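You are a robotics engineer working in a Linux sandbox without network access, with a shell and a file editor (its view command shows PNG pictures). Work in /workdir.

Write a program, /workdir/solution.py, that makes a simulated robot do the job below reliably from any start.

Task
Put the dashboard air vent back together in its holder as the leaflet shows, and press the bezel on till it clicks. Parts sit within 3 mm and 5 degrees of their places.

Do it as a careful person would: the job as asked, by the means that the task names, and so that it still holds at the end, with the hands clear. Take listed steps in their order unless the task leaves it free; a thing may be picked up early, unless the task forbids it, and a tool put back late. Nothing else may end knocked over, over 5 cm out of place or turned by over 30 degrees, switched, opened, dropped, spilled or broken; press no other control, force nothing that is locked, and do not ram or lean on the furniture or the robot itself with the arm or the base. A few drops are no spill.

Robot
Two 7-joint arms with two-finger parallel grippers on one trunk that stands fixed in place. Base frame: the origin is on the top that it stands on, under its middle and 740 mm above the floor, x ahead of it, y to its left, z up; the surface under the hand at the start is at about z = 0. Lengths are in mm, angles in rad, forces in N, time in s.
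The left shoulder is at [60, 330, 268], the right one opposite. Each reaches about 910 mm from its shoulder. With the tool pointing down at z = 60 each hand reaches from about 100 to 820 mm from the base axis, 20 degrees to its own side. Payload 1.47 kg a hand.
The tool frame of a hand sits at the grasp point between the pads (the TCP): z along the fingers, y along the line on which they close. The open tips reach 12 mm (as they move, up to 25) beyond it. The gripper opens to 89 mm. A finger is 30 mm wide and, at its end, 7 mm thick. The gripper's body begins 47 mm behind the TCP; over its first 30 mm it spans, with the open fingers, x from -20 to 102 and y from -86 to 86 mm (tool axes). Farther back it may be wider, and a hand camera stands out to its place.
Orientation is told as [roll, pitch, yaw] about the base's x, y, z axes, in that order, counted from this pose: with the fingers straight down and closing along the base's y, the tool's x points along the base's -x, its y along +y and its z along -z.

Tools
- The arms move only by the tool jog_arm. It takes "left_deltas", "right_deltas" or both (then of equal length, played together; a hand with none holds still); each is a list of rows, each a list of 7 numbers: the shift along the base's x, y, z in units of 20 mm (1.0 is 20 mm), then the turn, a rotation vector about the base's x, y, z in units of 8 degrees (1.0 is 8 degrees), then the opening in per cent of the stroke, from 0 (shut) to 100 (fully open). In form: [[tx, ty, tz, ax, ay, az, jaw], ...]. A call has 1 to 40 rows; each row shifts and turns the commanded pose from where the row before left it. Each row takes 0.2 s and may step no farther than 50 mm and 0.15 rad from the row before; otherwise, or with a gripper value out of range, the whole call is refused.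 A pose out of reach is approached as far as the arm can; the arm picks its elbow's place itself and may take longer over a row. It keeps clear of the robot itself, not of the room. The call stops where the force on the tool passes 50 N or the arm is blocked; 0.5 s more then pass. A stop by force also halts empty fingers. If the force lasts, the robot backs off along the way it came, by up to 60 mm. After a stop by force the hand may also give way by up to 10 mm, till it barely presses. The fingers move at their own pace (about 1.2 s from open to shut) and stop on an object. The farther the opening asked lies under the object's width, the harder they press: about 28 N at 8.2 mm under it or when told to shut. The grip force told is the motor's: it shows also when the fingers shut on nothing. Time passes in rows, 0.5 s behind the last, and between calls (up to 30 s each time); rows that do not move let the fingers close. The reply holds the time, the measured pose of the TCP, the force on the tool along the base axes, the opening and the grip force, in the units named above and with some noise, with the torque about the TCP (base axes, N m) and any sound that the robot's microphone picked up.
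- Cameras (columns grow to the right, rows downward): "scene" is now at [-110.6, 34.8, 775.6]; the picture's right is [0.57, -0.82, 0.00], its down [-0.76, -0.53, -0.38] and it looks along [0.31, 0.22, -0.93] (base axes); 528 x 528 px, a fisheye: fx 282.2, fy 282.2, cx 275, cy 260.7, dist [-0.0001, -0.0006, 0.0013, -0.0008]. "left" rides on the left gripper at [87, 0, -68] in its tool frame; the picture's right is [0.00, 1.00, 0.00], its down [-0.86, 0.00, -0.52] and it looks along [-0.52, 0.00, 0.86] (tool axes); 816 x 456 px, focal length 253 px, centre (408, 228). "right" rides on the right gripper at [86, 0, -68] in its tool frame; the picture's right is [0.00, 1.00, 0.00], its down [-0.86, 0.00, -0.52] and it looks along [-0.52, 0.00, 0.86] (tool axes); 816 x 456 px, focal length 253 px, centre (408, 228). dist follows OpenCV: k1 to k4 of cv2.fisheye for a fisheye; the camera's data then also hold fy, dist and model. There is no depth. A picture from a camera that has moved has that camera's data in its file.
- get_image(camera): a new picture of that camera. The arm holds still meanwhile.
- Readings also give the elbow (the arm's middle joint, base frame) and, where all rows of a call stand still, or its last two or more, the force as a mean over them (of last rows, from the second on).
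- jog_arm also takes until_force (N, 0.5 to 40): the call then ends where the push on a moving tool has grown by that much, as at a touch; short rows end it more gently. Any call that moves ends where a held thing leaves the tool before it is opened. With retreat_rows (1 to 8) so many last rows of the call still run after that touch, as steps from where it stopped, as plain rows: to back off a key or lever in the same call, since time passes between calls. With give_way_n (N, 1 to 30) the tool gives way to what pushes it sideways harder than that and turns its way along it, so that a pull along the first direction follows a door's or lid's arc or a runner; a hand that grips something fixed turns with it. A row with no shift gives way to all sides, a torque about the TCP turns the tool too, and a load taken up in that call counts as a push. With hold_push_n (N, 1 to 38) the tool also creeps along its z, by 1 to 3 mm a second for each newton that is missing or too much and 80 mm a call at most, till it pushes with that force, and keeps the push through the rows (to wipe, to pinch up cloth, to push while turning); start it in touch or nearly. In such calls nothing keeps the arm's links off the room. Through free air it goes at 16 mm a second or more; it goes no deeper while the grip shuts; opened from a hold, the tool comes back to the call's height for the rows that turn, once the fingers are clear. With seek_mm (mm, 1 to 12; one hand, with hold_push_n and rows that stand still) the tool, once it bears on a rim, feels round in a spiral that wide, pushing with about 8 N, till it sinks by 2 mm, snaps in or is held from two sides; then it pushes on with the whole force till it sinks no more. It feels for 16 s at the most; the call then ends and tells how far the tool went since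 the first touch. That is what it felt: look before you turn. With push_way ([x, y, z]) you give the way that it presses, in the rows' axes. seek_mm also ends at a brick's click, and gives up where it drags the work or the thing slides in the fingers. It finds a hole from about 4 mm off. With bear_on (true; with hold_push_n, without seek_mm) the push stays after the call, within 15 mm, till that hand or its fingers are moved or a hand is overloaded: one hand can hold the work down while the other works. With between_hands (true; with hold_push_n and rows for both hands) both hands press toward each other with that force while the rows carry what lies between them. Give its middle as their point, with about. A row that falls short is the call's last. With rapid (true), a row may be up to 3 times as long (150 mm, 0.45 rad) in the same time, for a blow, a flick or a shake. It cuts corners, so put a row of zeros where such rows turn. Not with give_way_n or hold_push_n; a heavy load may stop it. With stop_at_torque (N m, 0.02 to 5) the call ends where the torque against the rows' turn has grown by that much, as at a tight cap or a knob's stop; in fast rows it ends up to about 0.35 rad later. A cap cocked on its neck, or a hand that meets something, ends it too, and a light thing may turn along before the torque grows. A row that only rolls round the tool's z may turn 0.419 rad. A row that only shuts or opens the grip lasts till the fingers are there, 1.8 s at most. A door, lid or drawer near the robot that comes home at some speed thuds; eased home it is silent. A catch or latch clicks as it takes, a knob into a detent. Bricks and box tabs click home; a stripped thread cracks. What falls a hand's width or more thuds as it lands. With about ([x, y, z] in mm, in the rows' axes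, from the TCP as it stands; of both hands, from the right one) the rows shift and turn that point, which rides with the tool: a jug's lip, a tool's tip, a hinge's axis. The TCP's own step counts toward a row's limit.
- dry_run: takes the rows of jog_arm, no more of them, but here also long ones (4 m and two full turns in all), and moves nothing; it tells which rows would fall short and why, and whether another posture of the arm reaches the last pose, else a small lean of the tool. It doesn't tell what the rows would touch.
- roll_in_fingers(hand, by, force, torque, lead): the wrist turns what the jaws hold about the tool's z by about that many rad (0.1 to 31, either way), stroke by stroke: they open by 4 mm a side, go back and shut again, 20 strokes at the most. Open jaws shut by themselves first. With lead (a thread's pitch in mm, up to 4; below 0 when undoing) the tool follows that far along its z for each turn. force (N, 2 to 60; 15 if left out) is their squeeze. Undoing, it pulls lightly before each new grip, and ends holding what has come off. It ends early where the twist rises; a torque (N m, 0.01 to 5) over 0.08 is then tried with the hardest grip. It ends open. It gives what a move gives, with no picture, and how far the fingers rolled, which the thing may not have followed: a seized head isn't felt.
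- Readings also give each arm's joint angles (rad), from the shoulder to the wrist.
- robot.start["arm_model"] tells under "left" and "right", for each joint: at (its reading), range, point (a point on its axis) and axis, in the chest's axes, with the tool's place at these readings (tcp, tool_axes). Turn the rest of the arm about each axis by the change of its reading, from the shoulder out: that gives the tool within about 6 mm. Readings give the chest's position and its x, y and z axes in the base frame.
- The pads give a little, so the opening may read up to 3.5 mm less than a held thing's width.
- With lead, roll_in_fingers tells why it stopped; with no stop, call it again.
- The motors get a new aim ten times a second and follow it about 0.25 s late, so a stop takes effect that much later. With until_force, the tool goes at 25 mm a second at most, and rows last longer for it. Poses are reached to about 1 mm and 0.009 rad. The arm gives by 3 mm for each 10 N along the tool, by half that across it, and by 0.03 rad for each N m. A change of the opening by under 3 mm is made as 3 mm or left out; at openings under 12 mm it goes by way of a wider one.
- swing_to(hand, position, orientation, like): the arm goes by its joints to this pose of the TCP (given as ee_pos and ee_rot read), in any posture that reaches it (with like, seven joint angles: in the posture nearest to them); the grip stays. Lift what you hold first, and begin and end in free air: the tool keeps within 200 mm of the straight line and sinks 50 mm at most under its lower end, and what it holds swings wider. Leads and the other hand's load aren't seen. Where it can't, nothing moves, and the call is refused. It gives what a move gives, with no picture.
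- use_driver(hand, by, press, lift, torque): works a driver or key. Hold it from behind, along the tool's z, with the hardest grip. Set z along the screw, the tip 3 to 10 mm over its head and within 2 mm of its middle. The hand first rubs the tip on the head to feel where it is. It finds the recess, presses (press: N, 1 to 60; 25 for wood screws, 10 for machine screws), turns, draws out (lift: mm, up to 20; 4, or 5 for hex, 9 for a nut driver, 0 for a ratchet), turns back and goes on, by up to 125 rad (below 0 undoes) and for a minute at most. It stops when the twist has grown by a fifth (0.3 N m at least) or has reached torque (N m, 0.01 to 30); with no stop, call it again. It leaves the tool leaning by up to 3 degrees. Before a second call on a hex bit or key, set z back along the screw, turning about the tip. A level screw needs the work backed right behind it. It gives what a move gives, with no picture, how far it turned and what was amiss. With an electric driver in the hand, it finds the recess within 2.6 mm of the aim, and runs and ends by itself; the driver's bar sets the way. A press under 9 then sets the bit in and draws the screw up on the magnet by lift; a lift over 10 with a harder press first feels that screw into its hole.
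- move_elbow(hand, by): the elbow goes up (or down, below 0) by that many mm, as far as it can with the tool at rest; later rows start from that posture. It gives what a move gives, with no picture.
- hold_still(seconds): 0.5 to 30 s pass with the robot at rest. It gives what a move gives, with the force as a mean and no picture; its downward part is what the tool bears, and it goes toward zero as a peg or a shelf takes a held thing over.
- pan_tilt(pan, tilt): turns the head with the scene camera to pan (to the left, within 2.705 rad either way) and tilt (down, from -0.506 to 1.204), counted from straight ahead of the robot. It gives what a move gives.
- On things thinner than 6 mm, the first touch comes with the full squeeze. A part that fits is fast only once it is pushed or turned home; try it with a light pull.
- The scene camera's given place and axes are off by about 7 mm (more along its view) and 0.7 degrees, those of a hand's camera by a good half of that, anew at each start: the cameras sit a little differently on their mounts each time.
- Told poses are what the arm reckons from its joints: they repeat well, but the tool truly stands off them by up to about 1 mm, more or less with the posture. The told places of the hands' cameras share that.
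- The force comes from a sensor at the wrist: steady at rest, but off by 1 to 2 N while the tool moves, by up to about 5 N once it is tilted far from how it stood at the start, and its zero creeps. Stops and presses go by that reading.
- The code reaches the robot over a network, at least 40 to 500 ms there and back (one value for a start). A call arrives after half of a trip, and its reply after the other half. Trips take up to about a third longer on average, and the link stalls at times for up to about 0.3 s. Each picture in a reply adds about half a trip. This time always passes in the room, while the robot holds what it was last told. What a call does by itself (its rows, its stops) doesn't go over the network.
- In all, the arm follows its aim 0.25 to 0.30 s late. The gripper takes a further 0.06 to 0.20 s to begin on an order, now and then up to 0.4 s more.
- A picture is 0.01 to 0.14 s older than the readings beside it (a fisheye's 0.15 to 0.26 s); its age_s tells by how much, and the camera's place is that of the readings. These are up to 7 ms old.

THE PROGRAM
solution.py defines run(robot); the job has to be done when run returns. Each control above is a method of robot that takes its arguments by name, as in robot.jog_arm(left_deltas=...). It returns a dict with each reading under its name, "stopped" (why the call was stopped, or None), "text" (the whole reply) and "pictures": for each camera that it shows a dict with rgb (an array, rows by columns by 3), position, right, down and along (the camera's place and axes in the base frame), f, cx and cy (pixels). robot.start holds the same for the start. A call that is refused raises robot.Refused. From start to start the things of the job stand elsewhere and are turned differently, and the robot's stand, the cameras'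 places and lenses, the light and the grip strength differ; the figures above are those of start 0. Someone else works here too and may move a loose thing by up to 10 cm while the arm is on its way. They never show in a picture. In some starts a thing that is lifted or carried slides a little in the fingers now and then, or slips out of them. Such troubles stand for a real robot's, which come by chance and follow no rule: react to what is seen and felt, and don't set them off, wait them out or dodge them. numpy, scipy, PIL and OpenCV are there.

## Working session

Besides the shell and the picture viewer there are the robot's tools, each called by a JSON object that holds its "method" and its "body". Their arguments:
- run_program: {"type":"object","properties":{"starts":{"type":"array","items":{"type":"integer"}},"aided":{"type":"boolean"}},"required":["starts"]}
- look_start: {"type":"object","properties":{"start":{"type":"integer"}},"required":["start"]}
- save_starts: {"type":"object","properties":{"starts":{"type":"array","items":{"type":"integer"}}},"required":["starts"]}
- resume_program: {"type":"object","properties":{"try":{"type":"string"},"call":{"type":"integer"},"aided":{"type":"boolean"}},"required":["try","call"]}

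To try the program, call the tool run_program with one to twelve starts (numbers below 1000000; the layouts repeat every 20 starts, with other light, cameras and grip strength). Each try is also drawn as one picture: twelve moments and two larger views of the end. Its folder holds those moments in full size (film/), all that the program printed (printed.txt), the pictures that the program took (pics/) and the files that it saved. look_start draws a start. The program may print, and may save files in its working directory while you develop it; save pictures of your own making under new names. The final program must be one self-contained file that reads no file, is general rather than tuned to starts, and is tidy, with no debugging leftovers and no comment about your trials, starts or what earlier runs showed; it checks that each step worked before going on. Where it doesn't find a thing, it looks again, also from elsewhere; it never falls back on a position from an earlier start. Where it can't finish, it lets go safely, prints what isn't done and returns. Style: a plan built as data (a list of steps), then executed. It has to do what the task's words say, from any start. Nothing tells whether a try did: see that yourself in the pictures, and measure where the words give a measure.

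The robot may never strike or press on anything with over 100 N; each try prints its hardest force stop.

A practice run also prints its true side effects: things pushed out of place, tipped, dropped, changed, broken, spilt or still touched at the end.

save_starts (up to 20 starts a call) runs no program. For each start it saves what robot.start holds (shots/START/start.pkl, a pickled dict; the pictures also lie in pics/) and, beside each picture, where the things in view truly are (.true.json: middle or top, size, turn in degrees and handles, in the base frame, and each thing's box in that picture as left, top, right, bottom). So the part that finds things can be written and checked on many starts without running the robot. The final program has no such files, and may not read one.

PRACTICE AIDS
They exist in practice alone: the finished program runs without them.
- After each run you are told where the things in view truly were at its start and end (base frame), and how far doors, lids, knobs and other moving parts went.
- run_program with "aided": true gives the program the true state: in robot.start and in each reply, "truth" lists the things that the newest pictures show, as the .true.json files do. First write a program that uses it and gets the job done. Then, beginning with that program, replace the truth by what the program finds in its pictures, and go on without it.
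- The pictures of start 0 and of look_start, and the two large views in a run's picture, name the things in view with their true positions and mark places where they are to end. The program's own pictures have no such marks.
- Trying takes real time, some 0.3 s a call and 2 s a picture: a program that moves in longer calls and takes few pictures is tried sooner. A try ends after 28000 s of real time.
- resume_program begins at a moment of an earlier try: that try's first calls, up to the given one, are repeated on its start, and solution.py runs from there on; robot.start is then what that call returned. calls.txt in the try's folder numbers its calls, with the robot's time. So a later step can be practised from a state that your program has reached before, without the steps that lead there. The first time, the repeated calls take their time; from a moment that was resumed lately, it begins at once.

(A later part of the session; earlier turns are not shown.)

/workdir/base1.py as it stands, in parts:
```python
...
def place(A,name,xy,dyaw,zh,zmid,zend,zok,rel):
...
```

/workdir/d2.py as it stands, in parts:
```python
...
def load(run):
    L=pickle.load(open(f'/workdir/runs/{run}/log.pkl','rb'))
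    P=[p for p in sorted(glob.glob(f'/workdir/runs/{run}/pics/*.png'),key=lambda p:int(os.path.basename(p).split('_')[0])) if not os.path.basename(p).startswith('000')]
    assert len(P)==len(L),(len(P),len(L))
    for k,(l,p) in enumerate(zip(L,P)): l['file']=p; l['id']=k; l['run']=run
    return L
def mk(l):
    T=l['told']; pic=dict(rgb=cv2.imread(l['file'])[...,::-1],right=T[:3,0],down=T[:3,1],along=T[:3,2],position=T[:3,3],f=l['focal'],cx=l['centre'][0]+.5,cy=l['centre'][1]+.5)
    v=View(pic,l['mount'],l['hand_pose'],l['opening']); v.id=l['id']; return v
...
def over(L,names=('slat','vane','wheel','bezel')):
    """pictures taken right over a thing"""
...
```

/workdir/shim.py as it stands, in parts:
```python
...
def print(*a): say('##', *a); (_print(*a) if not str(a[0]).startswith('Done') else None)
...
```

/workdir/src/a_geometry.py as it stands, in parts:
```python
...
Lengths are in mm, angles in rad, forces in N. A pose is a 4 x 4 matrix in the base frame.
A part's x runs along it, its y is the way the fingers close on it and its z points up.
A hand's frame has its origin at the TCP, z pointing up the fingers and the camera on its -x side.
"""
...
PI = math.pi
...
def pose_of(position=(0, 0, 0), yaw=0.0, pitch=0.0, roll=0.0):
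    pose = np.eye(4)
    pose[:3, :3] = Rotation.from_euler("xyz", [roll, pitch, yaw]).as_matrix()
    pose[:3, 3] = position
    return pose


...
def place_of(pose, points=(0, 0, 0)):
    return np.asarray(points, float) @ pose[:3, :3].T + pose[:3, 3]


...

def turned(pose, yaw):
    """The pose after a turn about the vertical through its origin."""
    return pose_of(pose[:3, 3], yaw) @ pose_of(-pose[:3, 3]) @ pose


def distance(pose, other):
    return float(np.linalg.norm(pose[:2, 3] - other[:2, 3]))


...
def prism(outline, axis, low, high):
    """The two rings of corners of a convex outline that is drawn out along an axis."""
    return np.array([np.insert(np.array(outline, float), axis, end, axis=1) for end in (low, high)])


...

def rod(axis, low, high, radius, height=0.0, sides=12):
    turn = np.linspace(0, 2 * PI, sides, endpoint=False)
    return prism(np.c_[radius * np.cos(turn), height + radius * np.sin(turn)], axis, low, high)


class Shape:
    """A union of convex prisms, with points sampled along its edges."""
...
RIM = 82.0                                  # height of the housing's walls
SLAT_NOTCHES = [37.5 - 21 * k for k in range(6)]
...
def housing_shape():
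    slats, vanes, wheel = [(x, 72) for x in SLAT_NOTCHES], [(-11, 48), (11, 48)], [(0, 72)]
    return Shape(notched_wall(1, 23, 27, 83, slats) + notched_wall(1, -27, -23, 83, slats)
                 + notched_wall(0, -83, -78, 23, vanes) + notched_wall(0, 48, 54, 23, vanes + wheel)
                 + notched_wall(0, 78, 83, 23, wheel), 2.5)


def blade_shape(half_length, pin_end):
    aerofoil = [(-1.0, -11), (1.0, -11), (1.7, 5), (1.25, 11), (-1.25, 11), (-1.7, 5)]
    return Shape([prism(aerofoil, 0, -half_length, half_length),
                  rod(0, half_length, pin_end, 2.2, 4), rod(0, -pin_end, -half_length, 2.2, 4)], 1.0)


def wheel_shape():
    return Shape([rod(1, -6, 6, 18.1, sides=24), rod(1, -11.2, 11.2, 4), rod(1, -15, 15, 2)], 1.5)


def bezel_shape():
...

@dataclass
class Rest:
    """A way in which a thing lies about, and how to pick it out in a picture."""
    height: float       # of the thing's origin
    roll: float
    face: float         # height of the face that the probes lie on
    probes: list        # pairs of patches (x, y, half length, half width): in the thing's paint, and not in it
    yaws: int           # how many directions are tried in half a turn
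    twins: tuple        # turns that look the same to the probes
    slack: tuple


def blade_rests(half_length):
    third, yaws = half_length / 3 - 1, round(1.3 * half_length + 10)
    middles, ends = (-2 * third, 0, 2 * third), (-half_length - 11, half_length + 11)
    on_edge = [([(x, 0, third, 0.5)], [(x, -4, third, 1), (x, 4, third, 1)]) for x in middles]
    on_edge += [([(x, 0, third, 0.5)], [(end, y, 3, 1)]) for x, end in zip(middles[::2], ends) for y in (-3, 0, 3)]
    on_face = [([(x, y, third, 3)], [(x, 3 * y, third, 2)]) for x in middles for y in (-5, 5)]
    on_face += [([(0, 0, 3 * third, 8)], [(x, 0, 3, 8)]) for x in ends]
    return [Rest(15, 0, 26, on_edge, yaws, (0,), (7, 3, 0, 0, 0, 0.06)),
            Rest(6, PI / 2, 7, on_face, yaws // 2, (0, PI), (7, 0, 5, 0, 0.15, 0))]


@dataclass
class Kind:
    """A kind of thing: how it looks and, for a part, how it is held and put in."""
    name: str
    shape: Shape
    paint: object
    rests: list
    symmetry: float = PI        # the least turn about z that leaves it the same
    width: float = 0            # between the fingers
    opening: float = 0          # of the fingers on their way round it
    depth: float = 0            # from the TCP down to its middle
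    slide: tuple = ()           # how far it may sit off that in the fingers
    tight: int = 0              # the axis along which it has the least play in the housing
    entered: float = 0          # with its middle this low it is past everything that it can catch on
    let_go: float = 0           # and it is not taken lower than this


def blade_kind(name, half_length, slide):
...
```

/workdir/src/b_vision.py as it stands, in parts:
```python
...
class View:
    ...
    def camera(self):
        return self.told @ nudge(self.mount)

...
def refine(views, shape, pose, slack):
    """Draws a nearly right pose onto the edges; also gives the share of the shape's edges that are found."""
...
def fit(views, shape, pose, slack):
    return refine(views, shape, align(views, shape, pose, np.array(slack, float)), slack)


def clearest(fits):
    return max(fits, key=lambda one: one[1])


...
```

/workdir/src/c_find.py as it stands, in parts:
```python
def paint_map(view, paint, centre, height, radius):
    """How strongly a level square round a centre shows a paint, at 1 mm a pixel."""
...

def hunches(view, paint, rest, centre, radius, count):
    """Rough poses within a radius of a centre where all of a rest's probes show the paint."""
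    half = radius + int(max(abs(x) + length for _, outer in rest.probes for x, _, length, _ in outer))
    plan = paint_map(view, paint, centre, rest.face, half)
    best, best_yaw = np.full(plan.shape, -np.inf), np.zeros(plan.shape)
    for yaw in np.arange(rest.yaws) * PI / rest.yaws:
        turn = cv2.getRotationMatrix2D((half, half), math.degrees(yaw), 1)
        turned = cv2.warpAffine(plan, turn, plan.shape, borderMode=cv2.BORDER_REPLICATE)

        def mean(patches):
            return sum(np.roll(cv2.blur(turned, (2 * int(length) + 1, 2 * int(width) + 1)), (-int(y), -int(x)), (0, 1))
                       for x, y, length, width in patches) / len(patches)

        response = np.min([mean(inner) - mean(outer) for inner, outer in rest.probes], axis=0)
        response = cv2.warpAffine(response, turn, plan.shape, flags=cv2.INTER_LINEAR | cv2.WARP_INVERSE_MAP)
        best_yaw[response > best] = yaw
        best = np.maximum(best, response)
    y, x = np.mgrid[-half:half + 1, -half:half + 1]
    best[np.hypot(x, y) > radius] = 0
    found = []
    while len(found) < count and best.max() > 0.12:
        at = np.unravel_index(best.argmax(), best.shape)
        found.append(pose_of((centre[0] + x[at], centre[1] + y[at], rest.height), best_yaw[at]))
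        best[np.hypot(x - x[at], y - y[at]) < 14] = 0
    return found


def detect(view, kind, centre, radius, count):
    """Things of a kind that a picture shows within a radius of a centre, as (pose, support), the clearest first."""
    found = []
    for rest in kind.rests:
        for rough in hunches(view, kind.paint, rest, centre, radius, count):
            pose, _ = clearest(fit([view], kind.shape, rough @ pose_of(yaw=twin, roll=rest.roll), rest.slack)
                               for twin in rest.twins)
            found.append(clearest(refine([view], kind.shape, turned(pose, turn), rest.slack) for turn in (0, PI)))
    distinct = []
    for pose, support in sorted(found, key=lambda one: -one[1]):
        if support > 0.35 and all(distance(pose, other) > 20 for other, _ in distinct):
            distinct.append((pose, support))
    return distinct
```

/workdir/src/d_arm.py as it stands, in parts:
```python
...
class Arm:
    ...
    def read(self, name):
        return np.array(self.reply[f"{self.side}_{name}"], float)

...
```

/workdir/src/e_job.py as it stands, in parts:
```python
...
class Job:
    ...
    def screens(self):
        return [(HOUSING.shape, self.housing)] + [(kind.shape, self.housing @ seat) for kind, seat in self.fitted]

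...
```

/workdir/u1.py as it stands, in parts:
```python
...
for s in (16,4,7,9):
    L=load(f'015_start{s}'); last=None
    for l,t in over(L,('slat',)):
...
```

View /workdir/pics/u1.png

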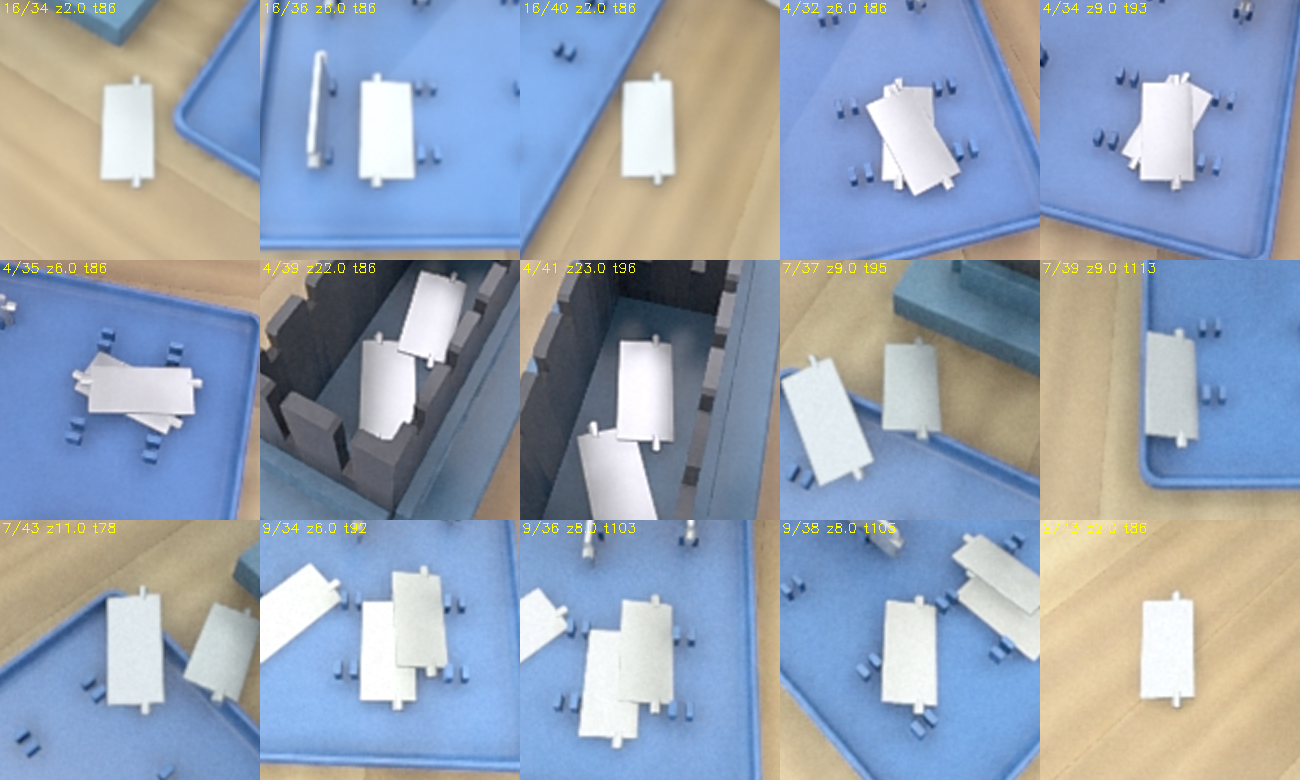

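```bash
cd /workdir && cp -r src src_v1 && python3 - <<'EOF'
import re
s=open('src/a_geometry.py').read()
s=s.replace("""A part's x runs along it, its y is the way the fingers close on it and its z points up.
A hand's frame has its origin at the TCP, z pointing up the fingers and the camera on its -x side.""",
"""A part's x runs along its pins (the bezel's along its length) and its z points up once it is in place.
A hand's frame has its origin at the TCP, z up the fingers, y the way they close, and the camera toward -x.""")
s=s.replace("""def turned(pose, yaw):""","""def angles_of(pose):
    \"\"\"Yaw, pitch and roll.\"\"\"
    return Rotation.from_matrix(pose[:3, :3]).as_euler("xyz")[::-1]


def turned(pose, yaw):""")
s=s.replace("""    aerofoil = [(-1.0, -11), (1.0, -11), (1.7, 5), (1.25, 11), (-1.25, 11), (-1.7, 5)]
    return Shape([prism(aerofoil, 0, -half_length, half_length),
                  rod(0, half_length, pin_end, 2.2, 4), rod(0, -pin_end, -half_length, 2.2, 4)], 1.0)""",
"""    aerofoil = [(-1.0, -15), (1.0, -15), (1.7, 1), (1.25, 7), (-1.25, 7), (-1.7, 1)]
    return Shape([prism(aerofoil, 0, -half_length, half_length),
                  rod(half_length, pin_end, 2.2), rod(-pin_end, -half_length, 2.2)], 1.0)""")
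s=s.replace("""def rod(axis, low, high, radius, height=0.0, sides=12):
    turn = np.linspace(0, 2 * PI, sides, endpoint=False)
    return prism(np.c_[radius * np.cos(turn), height + radius * np.sin(turn)], axis, low, high)""",
"""def rod(x0, x1, radius, sides=12):
    turn = np.linspace(0, 2 * PI, sides, endpoint=False)
    return prism(radius * np.c_[np.cos(turn), np.sin(turn)], 0, x0, x1)""")
s=s.replace("Shape([rod(1, -6, 6, 18.1, sides=24), rod(1, -11.2, 11.2, 4), rod(1, -15, 15, 2)], 1.5)","Shape([rod(-6, 6, 18.1, sides=24), rod(-11.2, 11.2, 4), rod(-15, 15, 2)], 1.5)")
i=s.index("@dataclass\nclass Rest")
s=s[:i]+'''@dataclass
class Grip:
    """A way to hold a part and to put it in."""
    held: np.ndarray            # the part's pose in the hand
    width: float                # between the fingers
    opening: float              # of the fingers on their way round it
    slide: tuple                # how far it may sit off that pose in the fingers
    entered: float              # this low, its origin is past everything that it can catch on
    let_go: float               # and it is taken no lower than this
    swing: float = 0.0          # how far it is turned about its pins when let go; it then swings upright
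    either_way: bool = True     # whether the hand may as well come from the opposite side
    follows_roll: bool = False  # whether the hand has to follow a tilt about the part's x
    lean: float = 0.15          # how far the hand may lean about that axis to get at it


@dataclass
class Rest:
    """A way in which a thing lies about, and how to pick it out in a picture."""
    pose: np.ndarray            # on a level floor
    face: float                 # height of the face that the probes lie on
    probes: list                # pairs of lists of patches (x, y, half length, half width): in its paint, and not
    yaws: int                   # how many directions are tried in half a turn
    twins: tuple                # turns that look the same to the probes
    slack: tuple                # how far off a pose from the probes may be
    grip: Grip = None


@dataclass
class Kind:
    """A kind of thing; its first rest is the upright one."""
    name: str
    shape: Shape
    paint: object
    rests: list
    reversible: bool = True     # whether it is the same after half a turn about its z
    sway: tuple = ()            # how far it may tilt about its axes when it leans on something


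def blade_kind(name, half_length, slide, flat_grip):
    third, yaws = half_length / 3 - 1, round(1.3 * half_length + 10)
    middles, ends = (-2 * third, 0, 2 * third), (-half_length - 11, half_length + 11)
    on_edge = [([(x, 0, third, 0.5)], [(x, -4, third, 1), (x, 4, third, 1)]) for x in middles]
    on_edge += [([(x, 0, third, 0.5)], [(end, y, 3, 1)]) for x, end in zip(middles[::2], ends) for y in (-3, 0, 3)]
    on_face = [([(x, y, third, 3)], [(x, 3 * y, third, 2)]) for x in middles for y in (-5, 5)]
    on_face += [([(0, 0, 3 * third, 8)], [(x, 0, 3, 8)]) for x in ends]
    by_faces = Grip(pose_of((0, 0, -21.5)), 3.1, 13, slide, entered=83, let_go=79)
    rests = [Rest(pose_of((0, 0, 15)), 22, on_edge, yaws, (0,), (7, 3, 0, 0, 0, 0.06), by_faces),
             Rest(pose_of((0, -4, 2), roll=PI / 2), 3, on_face, yaws // 2, (0, PI), (7, 0, 5, 0, 0.15, 0), flat_grip)]
    return Kind(name, blade_shape(half_length, half_length + 3.9), pale, rests, sway=(0.5, 8 / half_length, 0.1))


def vane_kind():
    by_edges = Grip(pose_of((0, -4, -19.5), roll=PI / 2), 22, 30, (2, 0, 1.5, 0, 0.012, 0),
                    entered=85, let_go=79, swing=1.13, follows_roll=True)
    return blade_kind("vane", 62, (2, 1.5, 0, 0, 0, 0.012), by_edges)


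def slat_kind():
    by_pins = Grip(pose_of((10, 0, -16), yaw=-PI / 2, roll=PI / 2), 52.2, 61, (1.5, 2, 2, 0.3, 0, 0),
                   entered=89.5, let_go=82, swing=0.87, either_way=False)
    return blade_kind("slat", 22.2, (0, 1.5, 0, 0, 0, 0), by_pins)


def wheel_kind():
    probes = [([(0, 0, 12, 12)], [(x, y, 6, 6)]) for x, y in ((36, 0), (-36, 0), (0, 36), (0, -36))]
    by_faces = Grip(pose_of((0, 0, -31), yaw=PI / 2), 12, 22, (1.5, 1, 9, 0, 0, 0), entered=80, let_go=72, lean=0.45)
    by_rim = Grip(pose_of((0, 0, -18), pitch=0.53), 36, 46, (3, 1.5, 3, 0, 0.1, 0),
                  entered=98, let_go=85, either_way=False)
    rests = [Rest(pose_of((0, 0, 18)), 18, probes, 1, np.arange(6) * PI / 6, (7, 7, 0, 0, 0, 0.3), by_faces),
             Rest(pose_of((0, 0, 14), pitch=1.06), 14, probes, 1, np.arange(8) * PI / 4, (4, 7, 7, 0, 0, 0.3), by_rim)]
    return Kind("thumb wheel", wheel_shape(), red, rests, sway=(0, 0.3, 0.3))


def bezel_kind():
    probes = [([(0, y, 80, 3)], [(0, 0, 40, 6), (0, 1.8 * y, 80, 3)]) for y in (-25, 25)]
    probes += [([(x, 0, 4, 25)], [(0, 0, 40, 6), (1.3 * x, 0, 4, 25)]) for x in (-80, 80)]
    by_sides = Grip(pose_of((0, 0, -17.5)), 60, 67, (3, 1.5, 9, 0.01, 0.06, 0.012),
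                    entered=89.5, let_go=81.5, follows_roll=True)
    rest = Rest(pose_of((0, 0, 7)), 14, probes, 45, (0, PI), (8, 6, 0, 0, 0, 0.05), by_sides)
    return Kind("bezel", bezel_shape(), dark, [rest], reversible=False, sway=(0.2, 0.2, 0.05))


def housing_kind():
    around = [(0, -45, 83, 15), (0, 45, 83, 15), (-100, 0, 15, 27), (100, 0, 15, 27)]
    rest = Rest(pose_of(), RIM, [([(0, 0, 83, 27)], around)], 36, (0, PI), (22, 22, 6, 0, 0, 0.1))
    return Kind("housing", housing_shape(), dark, [rest], reversible=False)


HOUSING, VANE, SLAT, WHEEL, BEZEL = housing_kind(), vane_kind(), slat_kind(), wheel_kind(), bezel_kind()

'''
open('src/a_geometry.py','w').write(s)

s=open('src/c_find.py').read()
i=s.index("def hunches")
s=s[:i]+'''def hunches(view, paint, rest, centre, radius, count):
    """Rough level poses on a floor, within a radius of a centre on it, where all of a rest's probes show the paint."""
    half = radius + int(max(abs(x) + length for _, outer in rest.probes for x, _, length, _ in outer))
    plan = paint_map(view, paint, centre, centre[2] + rest.face, half)
    best, best_yaw = np.full(plan.shape, -np.inf), np.zeros(plan.shape)
    for yaw in np.arange(rest.yaws) * PI / rest.yaws:
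        turn = cv2.getRotationMatrix2D((half, half), math.degrees(yaw), 1)
        upright = cv2.warpAffine(plan, turn, plan.shape, borderMode=cv2.BORDER_REPLICATE)

        def mean(patches):
            return sum(np.roll(cv2.blur(upright, (2 * int(length) + 1, 2 * int(width) + 1)), (-int(y), -int(x)), (0, 1))
                       for x, y, length, width in patches) / len(patches)

        response = np.min([mean(inner) - mean(outer) for inner, outer in rest.probes], axis=0)
        response = cv2.warpAffine(response, turn, plan.shape, flags=cv2.INTER_LINEAR | cv2.WARP_INVERSE_MAP)
        best_yaw[response > best] = yaw
        best = np.maximum(best, response)
    y, x = np.mgrid[-half:half + 1, -half:half + 1]
    best[np.hypot(x, y) > radius] = 0
    found = []
    while len(found) < count and best.max() > 0.12:
        at = np.unravel_index(best.argmax(), best.shape)
        found.append(pose_of(np.add(centre, (x[at], y[at], 0)), best_yaw[at]))
        best[np.hypot(x - x[at], y - y[at]) < 14] = 0
    return found


@dataclass
class Sighting:
    pose: np.ndarray
    support: float
    rest: Rest


def detect(view, kind, centre, radius, count):
    """Things of a kind that a picture shows within a radius of a centre on their floor, the clearest first."""
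    found = []
    for rest in kind.rests:
        for rough in hunches(view, kind.paint, rest, centre, radius, count):
            pose, support = clearest(fit([view], kind.shape, rough @ pose_of(yaw=twin) @ rest.pose, rest.slack)
                                     for twin in rest.twins)
            if not kind.reversible:
                pose, support = clearest([(pose, support), refine([view], kind.shape, turned(pose, PI), rest.slack)])
            found.append(Sighting(pose, support, rest))
    distinct = []
    for sighting in sorted(found, key=lambda one: -one.support):
        if sighting.support > 0.3 and all(distance(sighting.pose, other.pose) > 15 for other in distinct):
            distinct.append(sighting)
    return distinct

'''
open('src/c_find.py','w').write(s)
EOF
cat > u2.py <<'EOF'
from d2 import *
import sys
K=dict(slat=SLAT,vane=VANE,wheel=WHEEL,bezel=BEZEL)
def centre(kind,p): return place_of(p,(0,0,-4) if kind in (SLAT,VANE) else (0,0,0))
ims=[]
for s in (16,4,7,9):
    L=load(f'015_start{s}'); G={}
    for l,t in over(L): G.setdefault(tuple(t['centre']),(t,[]))[1].append(l)
    for c,(t,ls) in G.items():
        kind=K[t['name'].split()[-1]]; V=[mk(l) for l in ls]
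        for v in V: v.screens.append((HOUSING.shape,ls[0]['housing']))
        t0=time.time(); D=detect(V[0],kind,(c[0],c[1],4),25,2)
        print(s,ls[0]['id'],len(V),t['name'],c,'t',t['tilt'],'|',' '.join('%d %s s%.2f'%(kind.rests.index(d.rest) if 0 else [r is d.rest for r in kind.rests].index(True),centre(kind,d.pose)-c,d.support) for d in D),'%.1fs'%(time.time()-t0))
EOF
python3 u2.py
```

```text
16 13 2 white vane (200.0, 260.0, 57.0) t 25 | 0 [ -1.06  -6.42 -42.  ] s0.63 0.7s
16 15 2 white vane (154.0, -8.0, 6.0) t 86 | 1 [ 0.03 -0.94 -0.  ] s0.97 0 [ 2.75 14.08  9.  ] s0.48 1.0s
16 17 2 red thumb wheel (204.0, -118.0, 22.0) t 5 | 0 [-0.08  0.29  0.  ] s0.67 3.4s
16 19 2 black bezel (257.0, -4.0, 11.0) t 0 | 0 [-0.44 -0.24  0.  ] s0.68 0 [-9.3  26.33  0.  ] s0.37 0.8s
16 34 2 silver slat (285.0, 381.0, 2.0) t 86 | 1 [1.89 0.97 4.  ] s0.79 0 [16.85  0.78 13.  ] s0.37 0.7s
16 36 2 silver slat (218.0, 535.0, 6.0) t 86 | 1 [ 0.9  -0.57 -0.  ] s0.85 0.7s
16 38 2 silver slat (246.0, 531.0, 15.0) t 5 | 1 [-27.06   3.38  -9.  ] s0.90 0 [ 1.93 -1.32  0.  ] s0.88 0.5s
16 40 2 silver slat (105.0, 480.0, 2.0) t 86 | 1 [0.   0.89 4.  ] s0.77 0.8s
16 42 2 silver slat (201.0, 449.0, 15.0) t 0 | 0 [ 0.88 -1.25  0.  ] s0.89 0.3s
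16 44 2 silver slat (245.0, 453.0, 15.0) t 1 | 0 [ 1.18 -1.    0.  ] s0.90 0.3s
4 13 2 white vane (204.0, -76.0, 6.0) t 86 | 1 [ 0.14 -0.17 -0.  ] s0.97 0 [ 8.53 15.3   9.  ] s0.46 0 [-10.78  12.71   9.  ] s0.36 1.0s
4 15 2 white vane (258.0, -78.0, 6.0) t 86 | 1 [-0.15 -0.11 -0.  ] s0.94 0 [10.4  14.61  9.  ] s0.43 0 [-10.98  14.92   9.  ] s0.31 1.0s
4 17 2 black bezel (302.0, -108.0, 11.0) t 0 | 0 [-1.3   0.06  0.  ] s0.66 0.7s
4 32 3 silver slat (227.0, 434.0, 6.0) t 86 | 1 [ 0.33  4.69 -0.  ] s0.66 0.6s
4 34 1 silver slat (227.0, 439.0, 9.0) t 93 | 1 [ 0.88 -0.82 -3.  ] s0.63 0.7s
4 36 2 silver slat (296.0, 429.0, 15.0) t 7 | 0 [2.61 0.11 0.  ] s0.77 0.3s
4 38 1 silver slat (199.0, 351.0, 15.0) t 0 | 0 [1.72 0.84 0.  ] s0.91 0 [  0.22 -21.96   0.  ] s0.41 1 [-14.72 -18.77  -9.  ] s0.31 0.8s
4 39 2 silver slat (250.0, 188.0, 22.0) t 86 | 0 [ 7.76  6.4  -7.  ] s0.64 0.9s
4 41 2 silver slat (249.0, 147.0, 23.0) t 96 | 1 [  3.89  -5.44 -17.  ] s0.50 0 [ 0.19 22.13 -8.  ] s0.38 0.7s
7 13 2 white vane (145.0, -76.0, 2.0) t 86 | 1 [-0.91  0.39  4.  ] s0.88 1.2s
7 15 2 white vane (178.0, -74.0, 11.0) t 122 | 1 [-2.28 -0.59 -5.  ] s0.51 1 [ -2.35 -17.05  -5.  ] s0.39 0 [-19.22  -3.39   4.  ] s0.33 1.3s
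7 17 2 red thumb wheel (205.0, -40.0, 22.0) t 64 | 0 [-0.16  0.59  0.  ] s0.62 3.5s
7 19 2 black bezel (298.0, -112.0, 11.0) t 0 | 0 [-0.41  0.14  0.  ] s0.72 0.7s
7 35 2 silver slat (205.0, 434.0, 15.0) t 0 | 0 [-1.45 -3.59  0.  ] s0.86 0.3s
7 37 2 silver slat (276.0, 285.0, 9.0) t 95 | 1 [ 1.71 -5.36 -3.  ] s0.60 0 [ 1.97 14.35  6.  ] s0.37 0.4s
7 39 2 silver slat (312.0, 449.0, 9.0) t 113 | 1 [-0.78 -3.53 -3.  ] s0.59 0 [-11.41  12.59   6.  ] s0.40 0.8s
7 41 2 silver slat (249.0, 155.0, 70.0) t 0 | 0 [ -5.2    1.04 -55.  ] s0.85 0.1s
7 43 2 silver slat (299.0, 314.0, 11.0) t 78 | 1 [-0.76 -2.62 -5.  ] s0.65 0 [ 2.78 10.3   4.  ] s0.51 0.8s
9 13 2 white vane (219.0, 24.0, 18.0) t 81 | 1 [  1.86  -1.79 -12.  ] s0.60 0 [-25.65  11.45  -3.  ] s0.31 1.0s
9 15 2 white vane (243.0, -81.0, 10.0) t 99 | 1 [-0.14 -0.66 -4.  ] s0.92 0 [-14.86  15.15   5.  ] s0.45 1.0s
9 17 2 red thumb wheel (254.0, 133.0, 34.0) t 59 | 1 [ -1.94  -3.88 -10.47] s0.78 3.2s
9 19 2 black bezel (301.0, -22.0, 28.0) t 11 | 0 [  1.58  -3.26 -17.  ] s0.55 0.8s
9 34 2 silver slat (220.0, 438.0, 6.0) t 92 | 1 [0.34 0.36 0.  ] s0.59 0 [ 7.44 12.53  9.  ] s0.42 0 [-19.25  -9.95   9.  ] s0.40 0.5s
9 36 2 silver slat (208.0, 422.0, 8.0) t 103 | 0 [-9.37  9.6   7.  ] s0.49 0 [21.58 16.8   7.  ] s0.32 0.5s
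9 38 2 silver slat (266.0, 427.0, 8.0) t 105 | 1 [-0.04  0.33 -2.  ] s0.78 0.8s
9 40 1 silver slat (201.0, 346.0, 15.0) t 0 | 0 [0.29 0.32 0.  ] s0.93 0 [  3.95 -21.37   0.  ] s0.35 0.8s
9 41 2 silver slat (244.0, 363.0, 15.0) t 0 | 0 [ 0.48 -0.62  0.  ] s0.88 0.3s
9 43 2 silver slat (406.0, 353.0, 2.0) t 86 | 1 [-0.19  0.93  4.  ] s0.72 0.8s
```

```bash
cd /workdir && cat >> src/c_find.py <<'EOF'

def examine(views, kind, sighting):
    """Settles a sighting on several views; it counts as raised or tilted only if that fits clearly better."""
    pose, slack = sighting.pose, np.array([4, 4, 4, *kind.sway])
    level, level_support = fit(views, kind.shape, pose, np.minimum(sighting.rest.slack, slack))
    ray = views[-1].camera()[:3, 3] - pose[:3, 3]
    free, _ = clearest(fit(views, kind.shape, pose_of(ray * rise / ray[2]) @ pose, slack) for rise in (-3, 3, 9, 15))
    free, free_support = fit(views, kind.shape, free, slack / 2)
    if free_support > level_support + 0.08:
        return Sighting(free, free_support, sighting.rest)
    return Sighting(level, level_support, sighting.rest)

EOF
cat > u3.py <<'EOF'
from d2 import *
import sys
K=dict(slat=SLAT,vane=VANE,wheel=WHEEL,bezel=BEZEL)
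def centre(kind,p): return place_of(p,(0,0,-4) if kind in (SLAT,VANE) else (0,0,0))
ims=[]
for s in (16,4,7,9):
    L=load(f'015_start{s}'); G={}
    for l,t in over(L): G.setdefault(tuple(t['centre']),(t,[]))[1].append(l)
    for c,(t,ls) in G.items():
        if len(ls)<2: continue
        kind=K[t['name'].split()[-1]]; V=[mk(l) for l in ls[1::-1]]
        for v in V: v.screens.append((HOUSING.shape,ls[0]['housing']))
        t0=time.time(); D=[examine(V,kind,d) for d in detect(V[-1],kind,(c[0],c[1],4),25,2)]
        print(s,ls[0]['id'],t['name'][-5:],c,'t',t['tilt'],'|',' '.join('%d %s t%.0f s%.2f;'%([r is d.rest for r in kind.rests].index(True),np.round(centre(kind,d.pose)-c,1),np.degrees(np.arccos(d.pose[2,2])),d.support) for d in D),'%.1fs'%(time.time()-t0))
EOF
python3 u3.py
```

```text
16 13  vane (200.0, 260.0, 57.0) t 25 | 0 [ -0.4  -6.4 -42. ] t0 s0.60; 2.1s
16 15  vane (154.0, -8.0, 6.0) t 86 | 1 [ 0.  -0.8 -0. ] t90 s0.91; 0 [ 2.8 14.1  9. ] t0 s0.30; 4.6s
16 17 wheel (204.0, -118.0, 22.0) t 5 | 0 [0.2 0.1 0. ] t0 s0.77; 4.8s
16 19 bezel (257.0, -4.0, 11.0) t 0 | 0 [-0.1 -0.2  0. ] t0 s0.75; 0 [-9.6 25.   0. ] t0 s0.56; 4.2s
16 34  slat (285.0, 381.0, 2.0) t 86 | 1 [0.6 0.2 0.3] t88 s0.79; 0 [17.9 -2.  13. ] t0 s0.24; 3.8s
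16 36  slat (218.0, 535.0, 6.0) t 86 | 1 [ 0.5 -0.3 -0. ] t90 s0.78; 2.4s
16 38  slat (246.0, 531.0, 15.0) t 5 | 1 [-27.2   3.5  -9. ] t90 s0.82; 0 [ 1.9 -0.2  0. ] t0 s0.79; 3.3s
16 40  slat (105.0, 480.0, 2.0) t 86 | 1 [ 0.6 -0.4  0.4] t85 s0.88; 2.5s
16 42  slat (201.0, 449.0, 15.0) t 0 | 0 [ 0.7 -0.3  1.6] t1 s0.89; 1.7s
16 44  slat (245.0, 453.0, 15.0) t 1 | 0 [1.1 0.1 0. ] t0 s0.89; 1.6s
4 13  vane (204.0, -76.0, 6.0) t 86 | 1 [ 0.2 -0.2 -0. ] t90 s0.82; 0 [ 8.6 15.3  9. ] t0 s0.38; 0 [-11.3  15.   11.4] t6 s0.33; 6.4s
4 15  vane (258.0, -78.0, 6.0) t 86 | 1 [-0.2 -0.1 -0. ] t90 s0.83; 0 [11.9 17.7 20.5] t6 s0.48; 0 [-11.6  17.    9. ] t0 s0.41; 6.5s
4 17 bezel (302.0, -108.0, 11.0) t 0 | 0 [0.5 0.2 0. ] t0 s0.65; 2.6s
4 32  slat (227.0, 434.0, 6.0) t 86 | 1 [0.8 5.8 3.2] t93 s0.74; 1.7s
4 36  slat (296.0, 429.0, 15.0) t 7 | 0 [2.7 0.5 0. ] t0 s0.76; 1.7s
4 39  slat (250.0, 188.0, 22.0) t 86 | 0 [ 7.7  6.5 -7. ] t0 s0.61; 2.0s
4 41  slat (249.0, 147.0, 23.0) t 96 | 1 [ 1.5  0.6 -0.5] t97 s0.87; 0 [-0.7 19.9 -6.6] t21 s0.48; 2.8s
7 13  vane (145.0, -76.0, 2.0) t 86 | 1 [-0.9 -0.2 -0.3] t87 s0.99; 3.2s
7 15  vane (178.0, -74.0, 11.0) t 122 | 1 [-1.8  5.6  6.9] t103 s0.77; 1 [-1.8 -1.8  6.7] t78 s0.77; 0 [-15.2   8.2  21.6] t10 s0.51; 7.6s
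7 17 wheel (205.0, -40.0, 22.0) t 64 | 0 [-0.3 -0.5 -0.9] t2 s0.80; 5.1s
7 19 bezel (298.0, -112.0, 11.0) t 0 | 0 [-0.3  0.1  0. ] t0 s0.78; 3.0s
7 35  slat (205.0, 434.0, 15.0) t 0 | 0 [-1.5 -2.7 -1.5] t1 s0.85; 1.9s
7 37  slat (276.0, 285.0, 9.0) t 95 | 1 [-0.4 -1.   0.4] t95 s0.87; 0 [ 4.3 20.1  6.3] t23 s0.31; 4.5s
7 39  slat (312.0, 449.0, 9.0) t 113 | 1 [-0.6 -2.  -0.1] t114 s0.77; 0 [-11.5  14.8   6. ] tnan s0.25; 4.8s
7 41  slat (249.0, 155.0, 70.0) t 0 | 0 [ -5.2   1.1 -55. ] t0 s0.18; 1.1s
7 43  slat (299.0, 314.0, 11.0) t 78 | 1 [-1.6 -1.7 -1.4] t77 s0.78; 0 [4.4 5.2 4. ] t0 s0.35; 4.5s
9 13  vane (219.0, 24.0, 18.0) t 81 | 1 [-0.6 -0.  -0.6] t83 s0.81; 0 [-27.1   9.6   9.2] t10 s0.42; 5.0s
9 15  vane (243.0, -81.0, 10.0) t 99 | 1 [-0.4  0.4  0.2] t100 s0.97; 0 [-11.9  21.5  23.1] t3 s0.36; 5.0s
9 17 wheel (254.0, 133.0, 34.0) t 59 | 1 [-0.6 -0.2  0. ] t60 s0.66; 4.4s
9 19 bezel (301.0, -22.0, 28.0) t 11 | 0 [-0.6 -0.4 -1.1] t11 s0.68; 2.5s
9 34  slat (220.0, 438.0, 6.0) t 92 | 1 [0.3 0.4 0. ] t90 s0.66; 0 [10.  19.  20.7] t10 s0.38; 0 [-15.3  -9.6  11. ] t34 s0.41; 5.4s
9 36  slat (208.0, 422.0, 8.0) t 103 | 0 [-5.1  3.9  5.1] t25 s0.42; 0 [19.6 17.6 13.2] t6 s0.35; 3.8s
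9 38  slat (266.0, 427.0, 8.0) t 105 | 1 [0.6 1.  1.1] t104 s0.89; 2.4s
9 41  slat (244.0, 363.0, 15.0) t 0 | 0 [0.4 0.3 0. ] t0 s0.90; 1.7s
9 43  slat (406.0, 353.0, 2.0) t 86 | 1 [0.7 0.2 0.1] t88 s0.89; 2.5s/workdir/u3.py:14: RuntimeWarning: invalid value encountered in arccos
  print(s,ls[0]['id'],t['name'][-5:],c,'t',t['tilt'],'|',' '.join('%d %s t%.0f s%.2f;'%([r is d.rest for r in kind.rests].index(True),np.round(centre(kind,d.pose)-c,1),np.degrees(np.arccos(d.pose[2,2])),d.support) for d in D),'%.1fs'%(time.time()-t0))
```

```bash
cd /workdir && grep -h calibrate runs/015_start*/out.txt runs/014*/out.txt; grep -h "fit pick" runs/014*/out.txt | grep slat | awk '{print}' | cut -c20-150; grep -h "feel" runs/014*/out.txt | grep STOP | cut -c1-100 | head -60
```

```text
  26.6   calibrate 4 [ 1.4  5.  -1.6  0.1 -0.  -0.4] [199.5 249.5   0. ] y-90.1 p0.0 r0.0
 128.3   calibrate 3 [-1.5 -1.  -7.2 -0.7 -0.5 -0.2] [201.2 249.6   0. ] y-89.7 p0.0 r0.0
  28.4   calibrate 4 [-2.5 -2.1 -3.6  0.4  0.  -0.1] [249.9 149.6   0. ] y-90.2 p0.0 r0.0
 132.7   calibrate 4 [ 1.  -4.1 -7.4 -0.5  0.2 -0.2] [251.  150.3   0. ] y-90.0 p0.0 r0.0
  26.2   calibrate 4 [-0.4 -3.4  2.3  0.3 -0.4 -0. ] [249.5 149.6   0. ] y-90.0 p0.0 r0.0
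 128.6   calibrate 4 [ 3.3 -0.9  4.2  0.3 -0.2  0. ] [249.3 148.8   0. ] y-90.1 p0.0 r0.0
  30.9   calibrate 4 [-1.5  2.  -3.6  0.5  0.2  0.1] [250.1 150.    0. ] y-90.1 p0.0 r0.0
 149.3   calibrate 4 [-0.8  1.9  0.6 -0.   0.   0. ] [250.5 150.6   0. ] y-89.9 p0.0 r0.0
  32.0   calibrate 4 [ 0.8 -1.  -2.9 -0.5  0.1 -0.2] [250.2 151.2   0. ] y-89.9 p0.0 r0.0
 148.1   calibrate 4 [-0.5  0.2  2.1 -0.8 -0.3 -0. ] [248.2 149.8   0. ] y-90.1 p0.0 r0.0
  27.2   calibrate 4 [ 1.8  5.  -1.9  0.1 -0.1 -0.3] [199.4 249.3   0. ] y-90.1 p0.0 r0.0
  26.5   calibrate 4 [ 1.9 -0.3 -6.8 -0.1  0.1 -0.2] [249.9 149.9   0. ] y-89.8 p0.0 r0.0
 106.5   calibrate 4 [ 1.5  1.2  3.4 -0.3 -0.4 -0. ] [248.6 149.9   0. ] y-89.9 p0.0 r0.0
  29.9   calibrate 4 [-3.2  3.4  3.  -0.   0.  -0.1] [250.1 149.8   0. ] y-90.1 p0.0 r0.0
 116.7   calibrate 4 [-0.2  0.7  0.7  0.  -0.   0.1] [249.2 150.4   0. ] y-89.7 p0.0 r0.0
26] slat moved [-0.3 -0.2  0. ] [243.  433.1  15. ] y91.5 p0.0 r0.0 s0.74 | true [243.0, 433.0, 15.0] y-89.0 t0
32] slat moved [ 0.3 -0.2  0. ] [244.  349.4  15. ] y91.8 p0.0 r0.0 s0.79 | true [245.0, 349.0, 15.0] y-89.0 t0
38] slat moved [-0.  0.  0.] [196.9 432.   15. ] y91.6 p0.0 r0.0 s0.71 | true [197.0, 432.0, 15.0] y-89.0 t0
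44] slat moved [ 1.1 -0.2  0. ] [287.  434.4  15. ] y91.4 p0.0 r0.0 s0.69 | true [287.0, 434.0, 15.0] y-89.0 t0
50] slat moved [ 0.3 -0.2  0. ] [289.  350.5  15. ] y91.5 p0.0 r0.0 s0.68 | true [289.0, 350.0, 15.0] y-89.0 t0
56] slat moved [0.2 0.  0. ] [198.9 348.2  15. ] y91.7 p0.0 r0.0 s0.61 | true [199.0, 348.0, 15.0] y-89.0 t0
23] slat moved [-0.  -0.3  0. ] [249.9 431.9  15. ] y90.6 p0.0 r0.0 s0.77 | true [250.0, 432.0, 15.0] y-90.0 t0
29] slat moved [ 0.5 -0.2  0. ] [204.6 432.1  15. ] y90.9 p0.0 r0.0 s0.69 | true [205.0, 432.0, 15.0] y-90.0 t0
35] slat moved [-0.2 -0.2  0. ] [249.2 348.   15. ] y90.8 p0.0 r0.0 s0.71 | true [250.0, 348.0, 15.0] y-90.0 t0
41] slat moved [-0.1 -0.2  0. ] [294.1 432.   15. ] y90.6 p0.0 r0.0 s0.76 | true [294.0, 432.0, 15.0] y-90.0 t0
47] slat moved [-0.5 -0.1  0. ] [294.1 347.8  15. ] y90.7 p0.0 r0.0 s0.70 | true [295.0, 348.0, 15.0] y-90.0 t0
53] slat moved [-0.9 -0.   0. ] [204.1 347.9  15. ] y-89.1 p0.0 r0.0 s0.76 | true [205.0, 348.0, 15.0] y-90.0 t0
23] slat moved [-0.2 -0.3  0. ] [193.2 438.2  15. ] y94.4 p0.0 r0.0 s0.77 | true [193.0, 437.0, 15.0] y-86.0 t0
29] slat moved [-0.3 -0.3  0. ] [289.3 359.3  15. ] y94.2 p0.0 r0.0 s0.75 | true [289.0, 359.0, 15.0] y-86.0 t0
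35] slat moved [0.  0.2 0. ] [284.1 443.8  15. ] y94.3 p0.0 r0.0 s0.84 | true [284.0, 443.0, 15.0] y-86.0 t0
41] slat moved [-0.4 -0.2  0. ] [239.4 440.7  15. ] y94.7 p0.0 r0.0 s0.77 | true [239.0, 440.0, 15.0] y-86.0 t0
47] slat moved [-0.1  0.2  0. ] [246.8 357.3  15. ] y93.5 p0.0 r0.0 s0.62 | true [246.0, 356.0, 15.0] y-86.0 t6
53] slat moved [0.  0.5 0. ] [202.1 353.9  15. ] y94.0 p0.0 r0.0 s0.80 | true [202.0, 353.0, 15.0] y-86.0 t0
56] slat moved [-0.5  0.   0. ] [202.9 354.   15. ] y93.8 p0.0 r0.0 s0.76 | true [203.0, 353.0, 15.0] y-86.0 t0
 179.0     feel STOP [248.3 111.6 107.9] err [-0.3 -0.7  7.2] F [ 0.  -0.1  0.4]
 220.3     feel STOP [248.4 216.6 108.3] err [-0.3 -0.1  8.2] F [-0.1 -0.1  0.6]
 262.0     feel STOP [248.  134.4 108.5] err [-0.7 -0.1  8. ] F [ 0.1 -0.1  1. ]
 304.0     feel STOP [248.4 197.1 109.2] err [-0.1 -0.   8.3] F [-0.1 -0.2  1.1]
 345.5     feel STOP [248.6 154.6 106.5] err [ 0.1 -0.   5.5] F [-0.2  0.   1.2]
 387.7     feel STOP [248.1 175.6 109.1] err [-0.5 -0.5  7.7] F [0.  0.  0.7]
 438.8     feel STOP [250.1  86.  114.4] err [ 1.8  1.  12.6] F [0.1 0.  1. ]
 443.3     feel STOP [249.5  87.2 114.7] err [ 0.1  0.7 13.3] F [1.5 0.8 0.6]
 448.5     feel STOP [249.1  83.8 106.9] err [-0.3 -0.9  5.3] F [0.2 0.3 0. ]
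 484.1     feel STOP [249.8 152.4 105.3] err [ 1.  -0.3  3.2] F [0.3 0.2 1. ]
 498.9     feel STOP [249.2 151.6 104.7] err [-0.4  1.   6.1] F [0.4 0.6 0.9]
  55.7     feel STOP [210.1 264.2 102.5] err [0.2 0.  1. ] F [ 0.4 -0.2  0.8]
  88.4     feel STOP [188.4 264.5 102.5] err [-0.9 -0.5  3. ] F [ 0.4 -0.3  0.3]
 108.1     feel STOP [308.9 -22.7  42.8] err [-0.8 -0.5  2.5] F [-0.3 -0.3  0.9]
 121.7     feel STOP [311.  -24.7  41.9] err [0.6 0.3 1.2] F [-0.1  0.   0.3]
 163.4     feel STOP [248.6 216.3 106.7] err [-0.5  1.2  5.4] F [-0.3  0.3  0.5]
 196.5     feel STOP [248.9 133.6 108. ] err [0.1 0.3 7.9] F [-0.5  0.1  0.4]
 331.1     feel STOP [248.   84.5 107.1] err [ 1.6 -0.4  3.9] F [ 1.1 -0.3  0.3]
 356.2     feel STOP [ 301.6 -110.8   30.3] err [0.3 0.5 1.8] F [ 0.  -0.3  0.6]
 367.1     feel STOP [ 301.7 -110.    30.1] err [-0.3  0.1  0.9] F [-0.5 -0.6  1.3]
 377.4     feel STOP [ 302.  -109.4   30.3] err [0.1 0.4 1.4] F [-0.8 -0.7  2. ]
 399.5     feel STOP [250.  150.7 105.4] err [ 0.  -1.1  2.7] F [-0.8 -0.9  0.4]
 411.4     feel STOP [249.7 151.3 104.3] err [0.4 1.4 6. ] F [0.1 0.2 0.8]
 144.3     feel STOP [249.8 111.6 107.3] err [0.5 0.1 7.4] F [-0.6  0.   0.9]
 182.3     feel STOP [250.  217.  103.6] err [0.3 0.6 2.7] F [-0.6 -0.6  1.4]
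 212.7     feel STOP [249.9 134.1 107.8] err [0.5 0.1 7.6] F [-0.4  0.3  0.7]
 249.7     feel STOP [250.1 197.1 102.9] err [0.3 0.3 2.6] F [-0.1  0.5  0.9]
 326.2     feel STOP [249.5 176.1 101.7] err [0.  0.2 1.5] F [ 0.3 -0.1  0.8]
 368.0     feel STOP [247.4  85.4 112.6] err [ 0.5  0.8 11.6] F [ 1.1 -0.2 -0.1]
 371.8     feel STOP [247.   86.  115.9] err [-0.1 -0.4 15.3] F [0.6 0.1 0.5]
 376.0     feel STOP [247.7  84.4 112.8] err [ 0.8  0.7 12.2] F [ 0.3 -0.1  0. ]
 379.7     feel STOP [246.8  87.  116.2] err [-0.6 -0.7 15.7] F [-0.3  0.2  0.9]
 383.6     feel STOP [246.7  83.2 116. ] err [-0.4  0.6 15.3] F [0.  0.1 0.3]
 387.7     feel STOP [248.1  89.1 115.1] err [ 1.5  0.5 14.5] F [0.9 0.3 0.6]
 391.6     feel STOP [246.5  81.4 116.2] err [-1.1 -0.1 15.5] F [0.  0.3 0.5]
 395.4     feel STOP [246.8  85.8 116.3] err [-0.3  0.5 15.6] F [-0.1  0.2  0.8]
 426.8     feel STOP [248.7 149.9 109. ] err [-0.   0.2  4.6] F [-0.2  0.1  0. ]
 439.8     feel STOP [250.5 150.3 104.8] err [ 1.4 -0.4  6.9] F [-0.3  0.5  0.1]
```

```bash
cd /workdir && cat > u4.py <<'EOF'
from d2 import *
seats=[(VANE,pose_of((-15,y,50))) for y in (11,-11)]+[(SLAT,pose_of((SLAT_NOTCHES[k],0,74),PI/2)) for k in (0,5,1,4,2,3)]+[(WHEEL,pose_of((66,0,74))),(BEZEL,pose_of((0,0,85)))]
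for s in (3,10,2):
    L=load(f'014_start{s}'); I=[l for l in L if l['where']=='inspect']; print('start',s)
    for n in range(len(I)//2):
        V=[mk(l) for l in I[2*n:2*n+2]]; H=I[2*n+1]['housing']
        for v in V: v.screens+=[(k.shape,H@p) for k,p in seats[:n+1]]
        H2,hs=fit(V,HOUSING.shape,H,(3,3,0,0,0,0.02))
        _,hb=fit(V,HOUSING.shape,H@pose_of((9,7,0)),(3,3,0,0,0,0.02))
        for v in V: v.screens=v.screens[:-1]+[(HOUSING.shape,H2)]
        kind,seat=seats[n]; out=''
        for m in (n,n+1):
            if m<10:
                k2,s2=seats[m]
                if m>n:
                    for v in V: v.screens.append((kind.shape,H2@seat))
                p,sp=fit(V,k2.shape,H2@s2,(1.5,1.5,1.5,0.1*(k2 in (SLAT,VANE)),0,0)); off=np.linalg.inv(H2@s2)@p
                out+=' | %s %s r%.0f s%.2f'%(k2.name[-5:],np.round(off[:3,3],1),np.degrees(angles_of(off)[2]),sp)
                if k2 is BEZEL: out+=' flip %.2f'%fit(V,k2.shape,turned(H2@s2,PI),(1.5,1.5,1.5,0,0,0))[1]
        print('  housing %.2f (off %.2f)'%(hs,hb),out)
EOF
sed -i 's/^@dataclass\nclass Kind/@dataclass(eq=False)\nclass Kind/' src/a_geometry.py; python3 - <<'EOF'
s=open('/workdir/src/a_geometry.py').read()
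s=s.replace("@dataclass\nclass","@dataclass(eq=False)\nclass").replace("sway=(0.5, 8 / half_length, 0.1)","sway=(0.55, 8 / half_length, 0.1)").replace("(1.5, 1, 9, 0, 0, 0), entered=80","(1.5, 0, 9, 0, 0, 0), entered=80")
open('/workdir/src/a_geometry.py','w').write(s)
EOF
python3 u4.py
```

```text
start 3
  housing 0.82 (off 0.29)  | vane [-1.4 -0.1  0.8] r1 s0.91 | vane [-0.8  1.3  0.1] r5 s0.23
  housing 0.87 (off 0.27)  | vane [-0.4  0.5  2.8] r0 s0.62 | slat [ 0.1 -1.7  1.6] r7 s0.34
  housing 0.85 (off 0.32)  | slat [-0.7  0.2 -0.9] r-0 s0.86 | slat [-3.2  1.  -2.1] r7 s0.34
  housing 0.85 (off 0.28)  | slat [-0.1 -1.3  0.9] r4 s0.48 | slat [ 0.1 -1.7  1.4] r2 s0.34
  housing 0.77 (off 0.30)  | slat [ 0.2 -0.9 -0.8] r2 s0.80 | slat [0.1 0.5 0.9] r6 s0.30
  housing 0.83 (off 0.33)  | slat [ 0.1 -0.7  2.3] r1 s0.57 | slat [-0.3 -0.7 -0.4] r5 s0.43
  housing 0.81 (off 0.32)  | slat [ 1.1 -0.9  0.8] r-0 s0.68 | slat [ 0.5 -0.7 -2.1] r-6 s0.29
  housing 0.86 (off 0.33)  | slat [ 1.7 -1.1  1.2] r-1 s0.54 | wheel [-0.9  0.  -1.6] r0 s0.28
  housing 0.73 (off 0.28)  | wheel [ 0.9 -0.3 -1.3] r0 s0.64 | bezel [0.6 0.8 1.3] r0 s0.21 flip 0.30
  housing 0.54 (off 0.36)  | bezel [ 0.2 -0.4  0.3] r0 s0.57 flip 0.68
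start 10
  housing 0.90 (off 0.35)  | vane [-0.6  0.1 -0.3] r-1 s0.85 | vane [ 0.3 -0.8 -2.9] r-6 s0.19
  housing 0.83 (off 0.29)  | vane [-0.5  0.1 -0.3] r-0 s0.96 | slat [ 0.1 -1.4  0.8] r-8 s0.38
  housing 0.78 (off 0.29)  | slat [-0.4  0.1 -1.3] r1 s0.85 | slat [-2.9  0.6 -0.7] r5 s0.41
  housing 0.80 (off 0.27)  | slat [-0.  -0.5 -0.7] r0 s0.82 | slat [-1.2  1.3 -1.9] r-7 s0.32
  housing 0.81 (off 0.32)  | slat [ 0.4  0.1 -0.3] r0 s0.87 | slat [-0.1  0.6  0.4] r-4 s0.28
  housing 0.80 (off 0.31)  | slat [ 0.2 -0.1 -0.4] r-0 s0.86 | slat [ 1.  -0.7 -1.6] r-1 s0.37
  housing 0.86 (off 0.26)  | slat [-0.4 -0.4 -0.7] r0 s0.87 | slat [ 2.2  0.  -0.8] r6 s0.28
  housing 0.84 (off 0.32)  | slat [-0.3  0.  -0.5] r0 s0.86 | wheel [-1.9 -0.  -0.8] r0 s0.35
  housing 0.84 (off 0.33)  | wheel [ 0.1 -0.5 -1. ] r0 s0.79 | bezel [ 1.2 -0.4  1.8] r0 s0.25 flip 0.29
  housing 0.63 (off 0.32)  | bezel [ 0.2  0.3 -0. ] r0 s0.71 flip 0.71
start 2
  housing 0.69 (off 0.27)  | vane [-0.7  0.1  0.6] r0 s0.86 | vane [ 1.2  0.6 -1.1] r4 s0.20
  housing 0.69 (off 0.28)  | vane [-0.  -0.3  0.3] r1 s0.78 | slat [-0.1 -1.8  1.5] r-6 s0.31
  housing 0.83 (off 0.27)  | slat [-0.3  0.3  0. ] r-0 s0.81 | slat [-0.3 -1.6  1.9] r4 s0.30
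  housing 0.81 (off 0.23)  | slat [-0.2 -0.5 -0.1] r1 s0.87 | slat [-3.3 -1.3 -4.3] r-5 s0.38
  housing 0.71 (off 0.27)  | slat [ 0.1 -0.5 -0.3] r-0 s0.84 | slat [-0.1  0.1  0.5] r-6 s0.27
  housing 0.80 (off 0.30)  | slat [-0.3 -0.1 -0.3] r-1 s0.85 | slat [ 1.3  0.1 -0.6] r6 s0.41
  housing 0.77 (off 0.29)  | slat [0.8 0.3 0.8] r-0 s0.84 | slat [ 1.3  0.8 -1.2] r4 s0.22
  housing 0.82 (off 0.29)  | slat [ 0.3 -0.1 -0.1] r-0 s0.88 | wheel [-2.6  0.3  0. ] r0 s0.26
  housing 0.70 (off 0.28)  | wheel [ 0.3 -0.8 -0.7] r0 s0.59 | bezel [ 2.6 -1.7 -2.5] r0 s0.32 flip 0.29
  housing 0.54 (off 0.27)  | bezel [0.  0.1 0.4] r0 s0.56 flip 0.52
```

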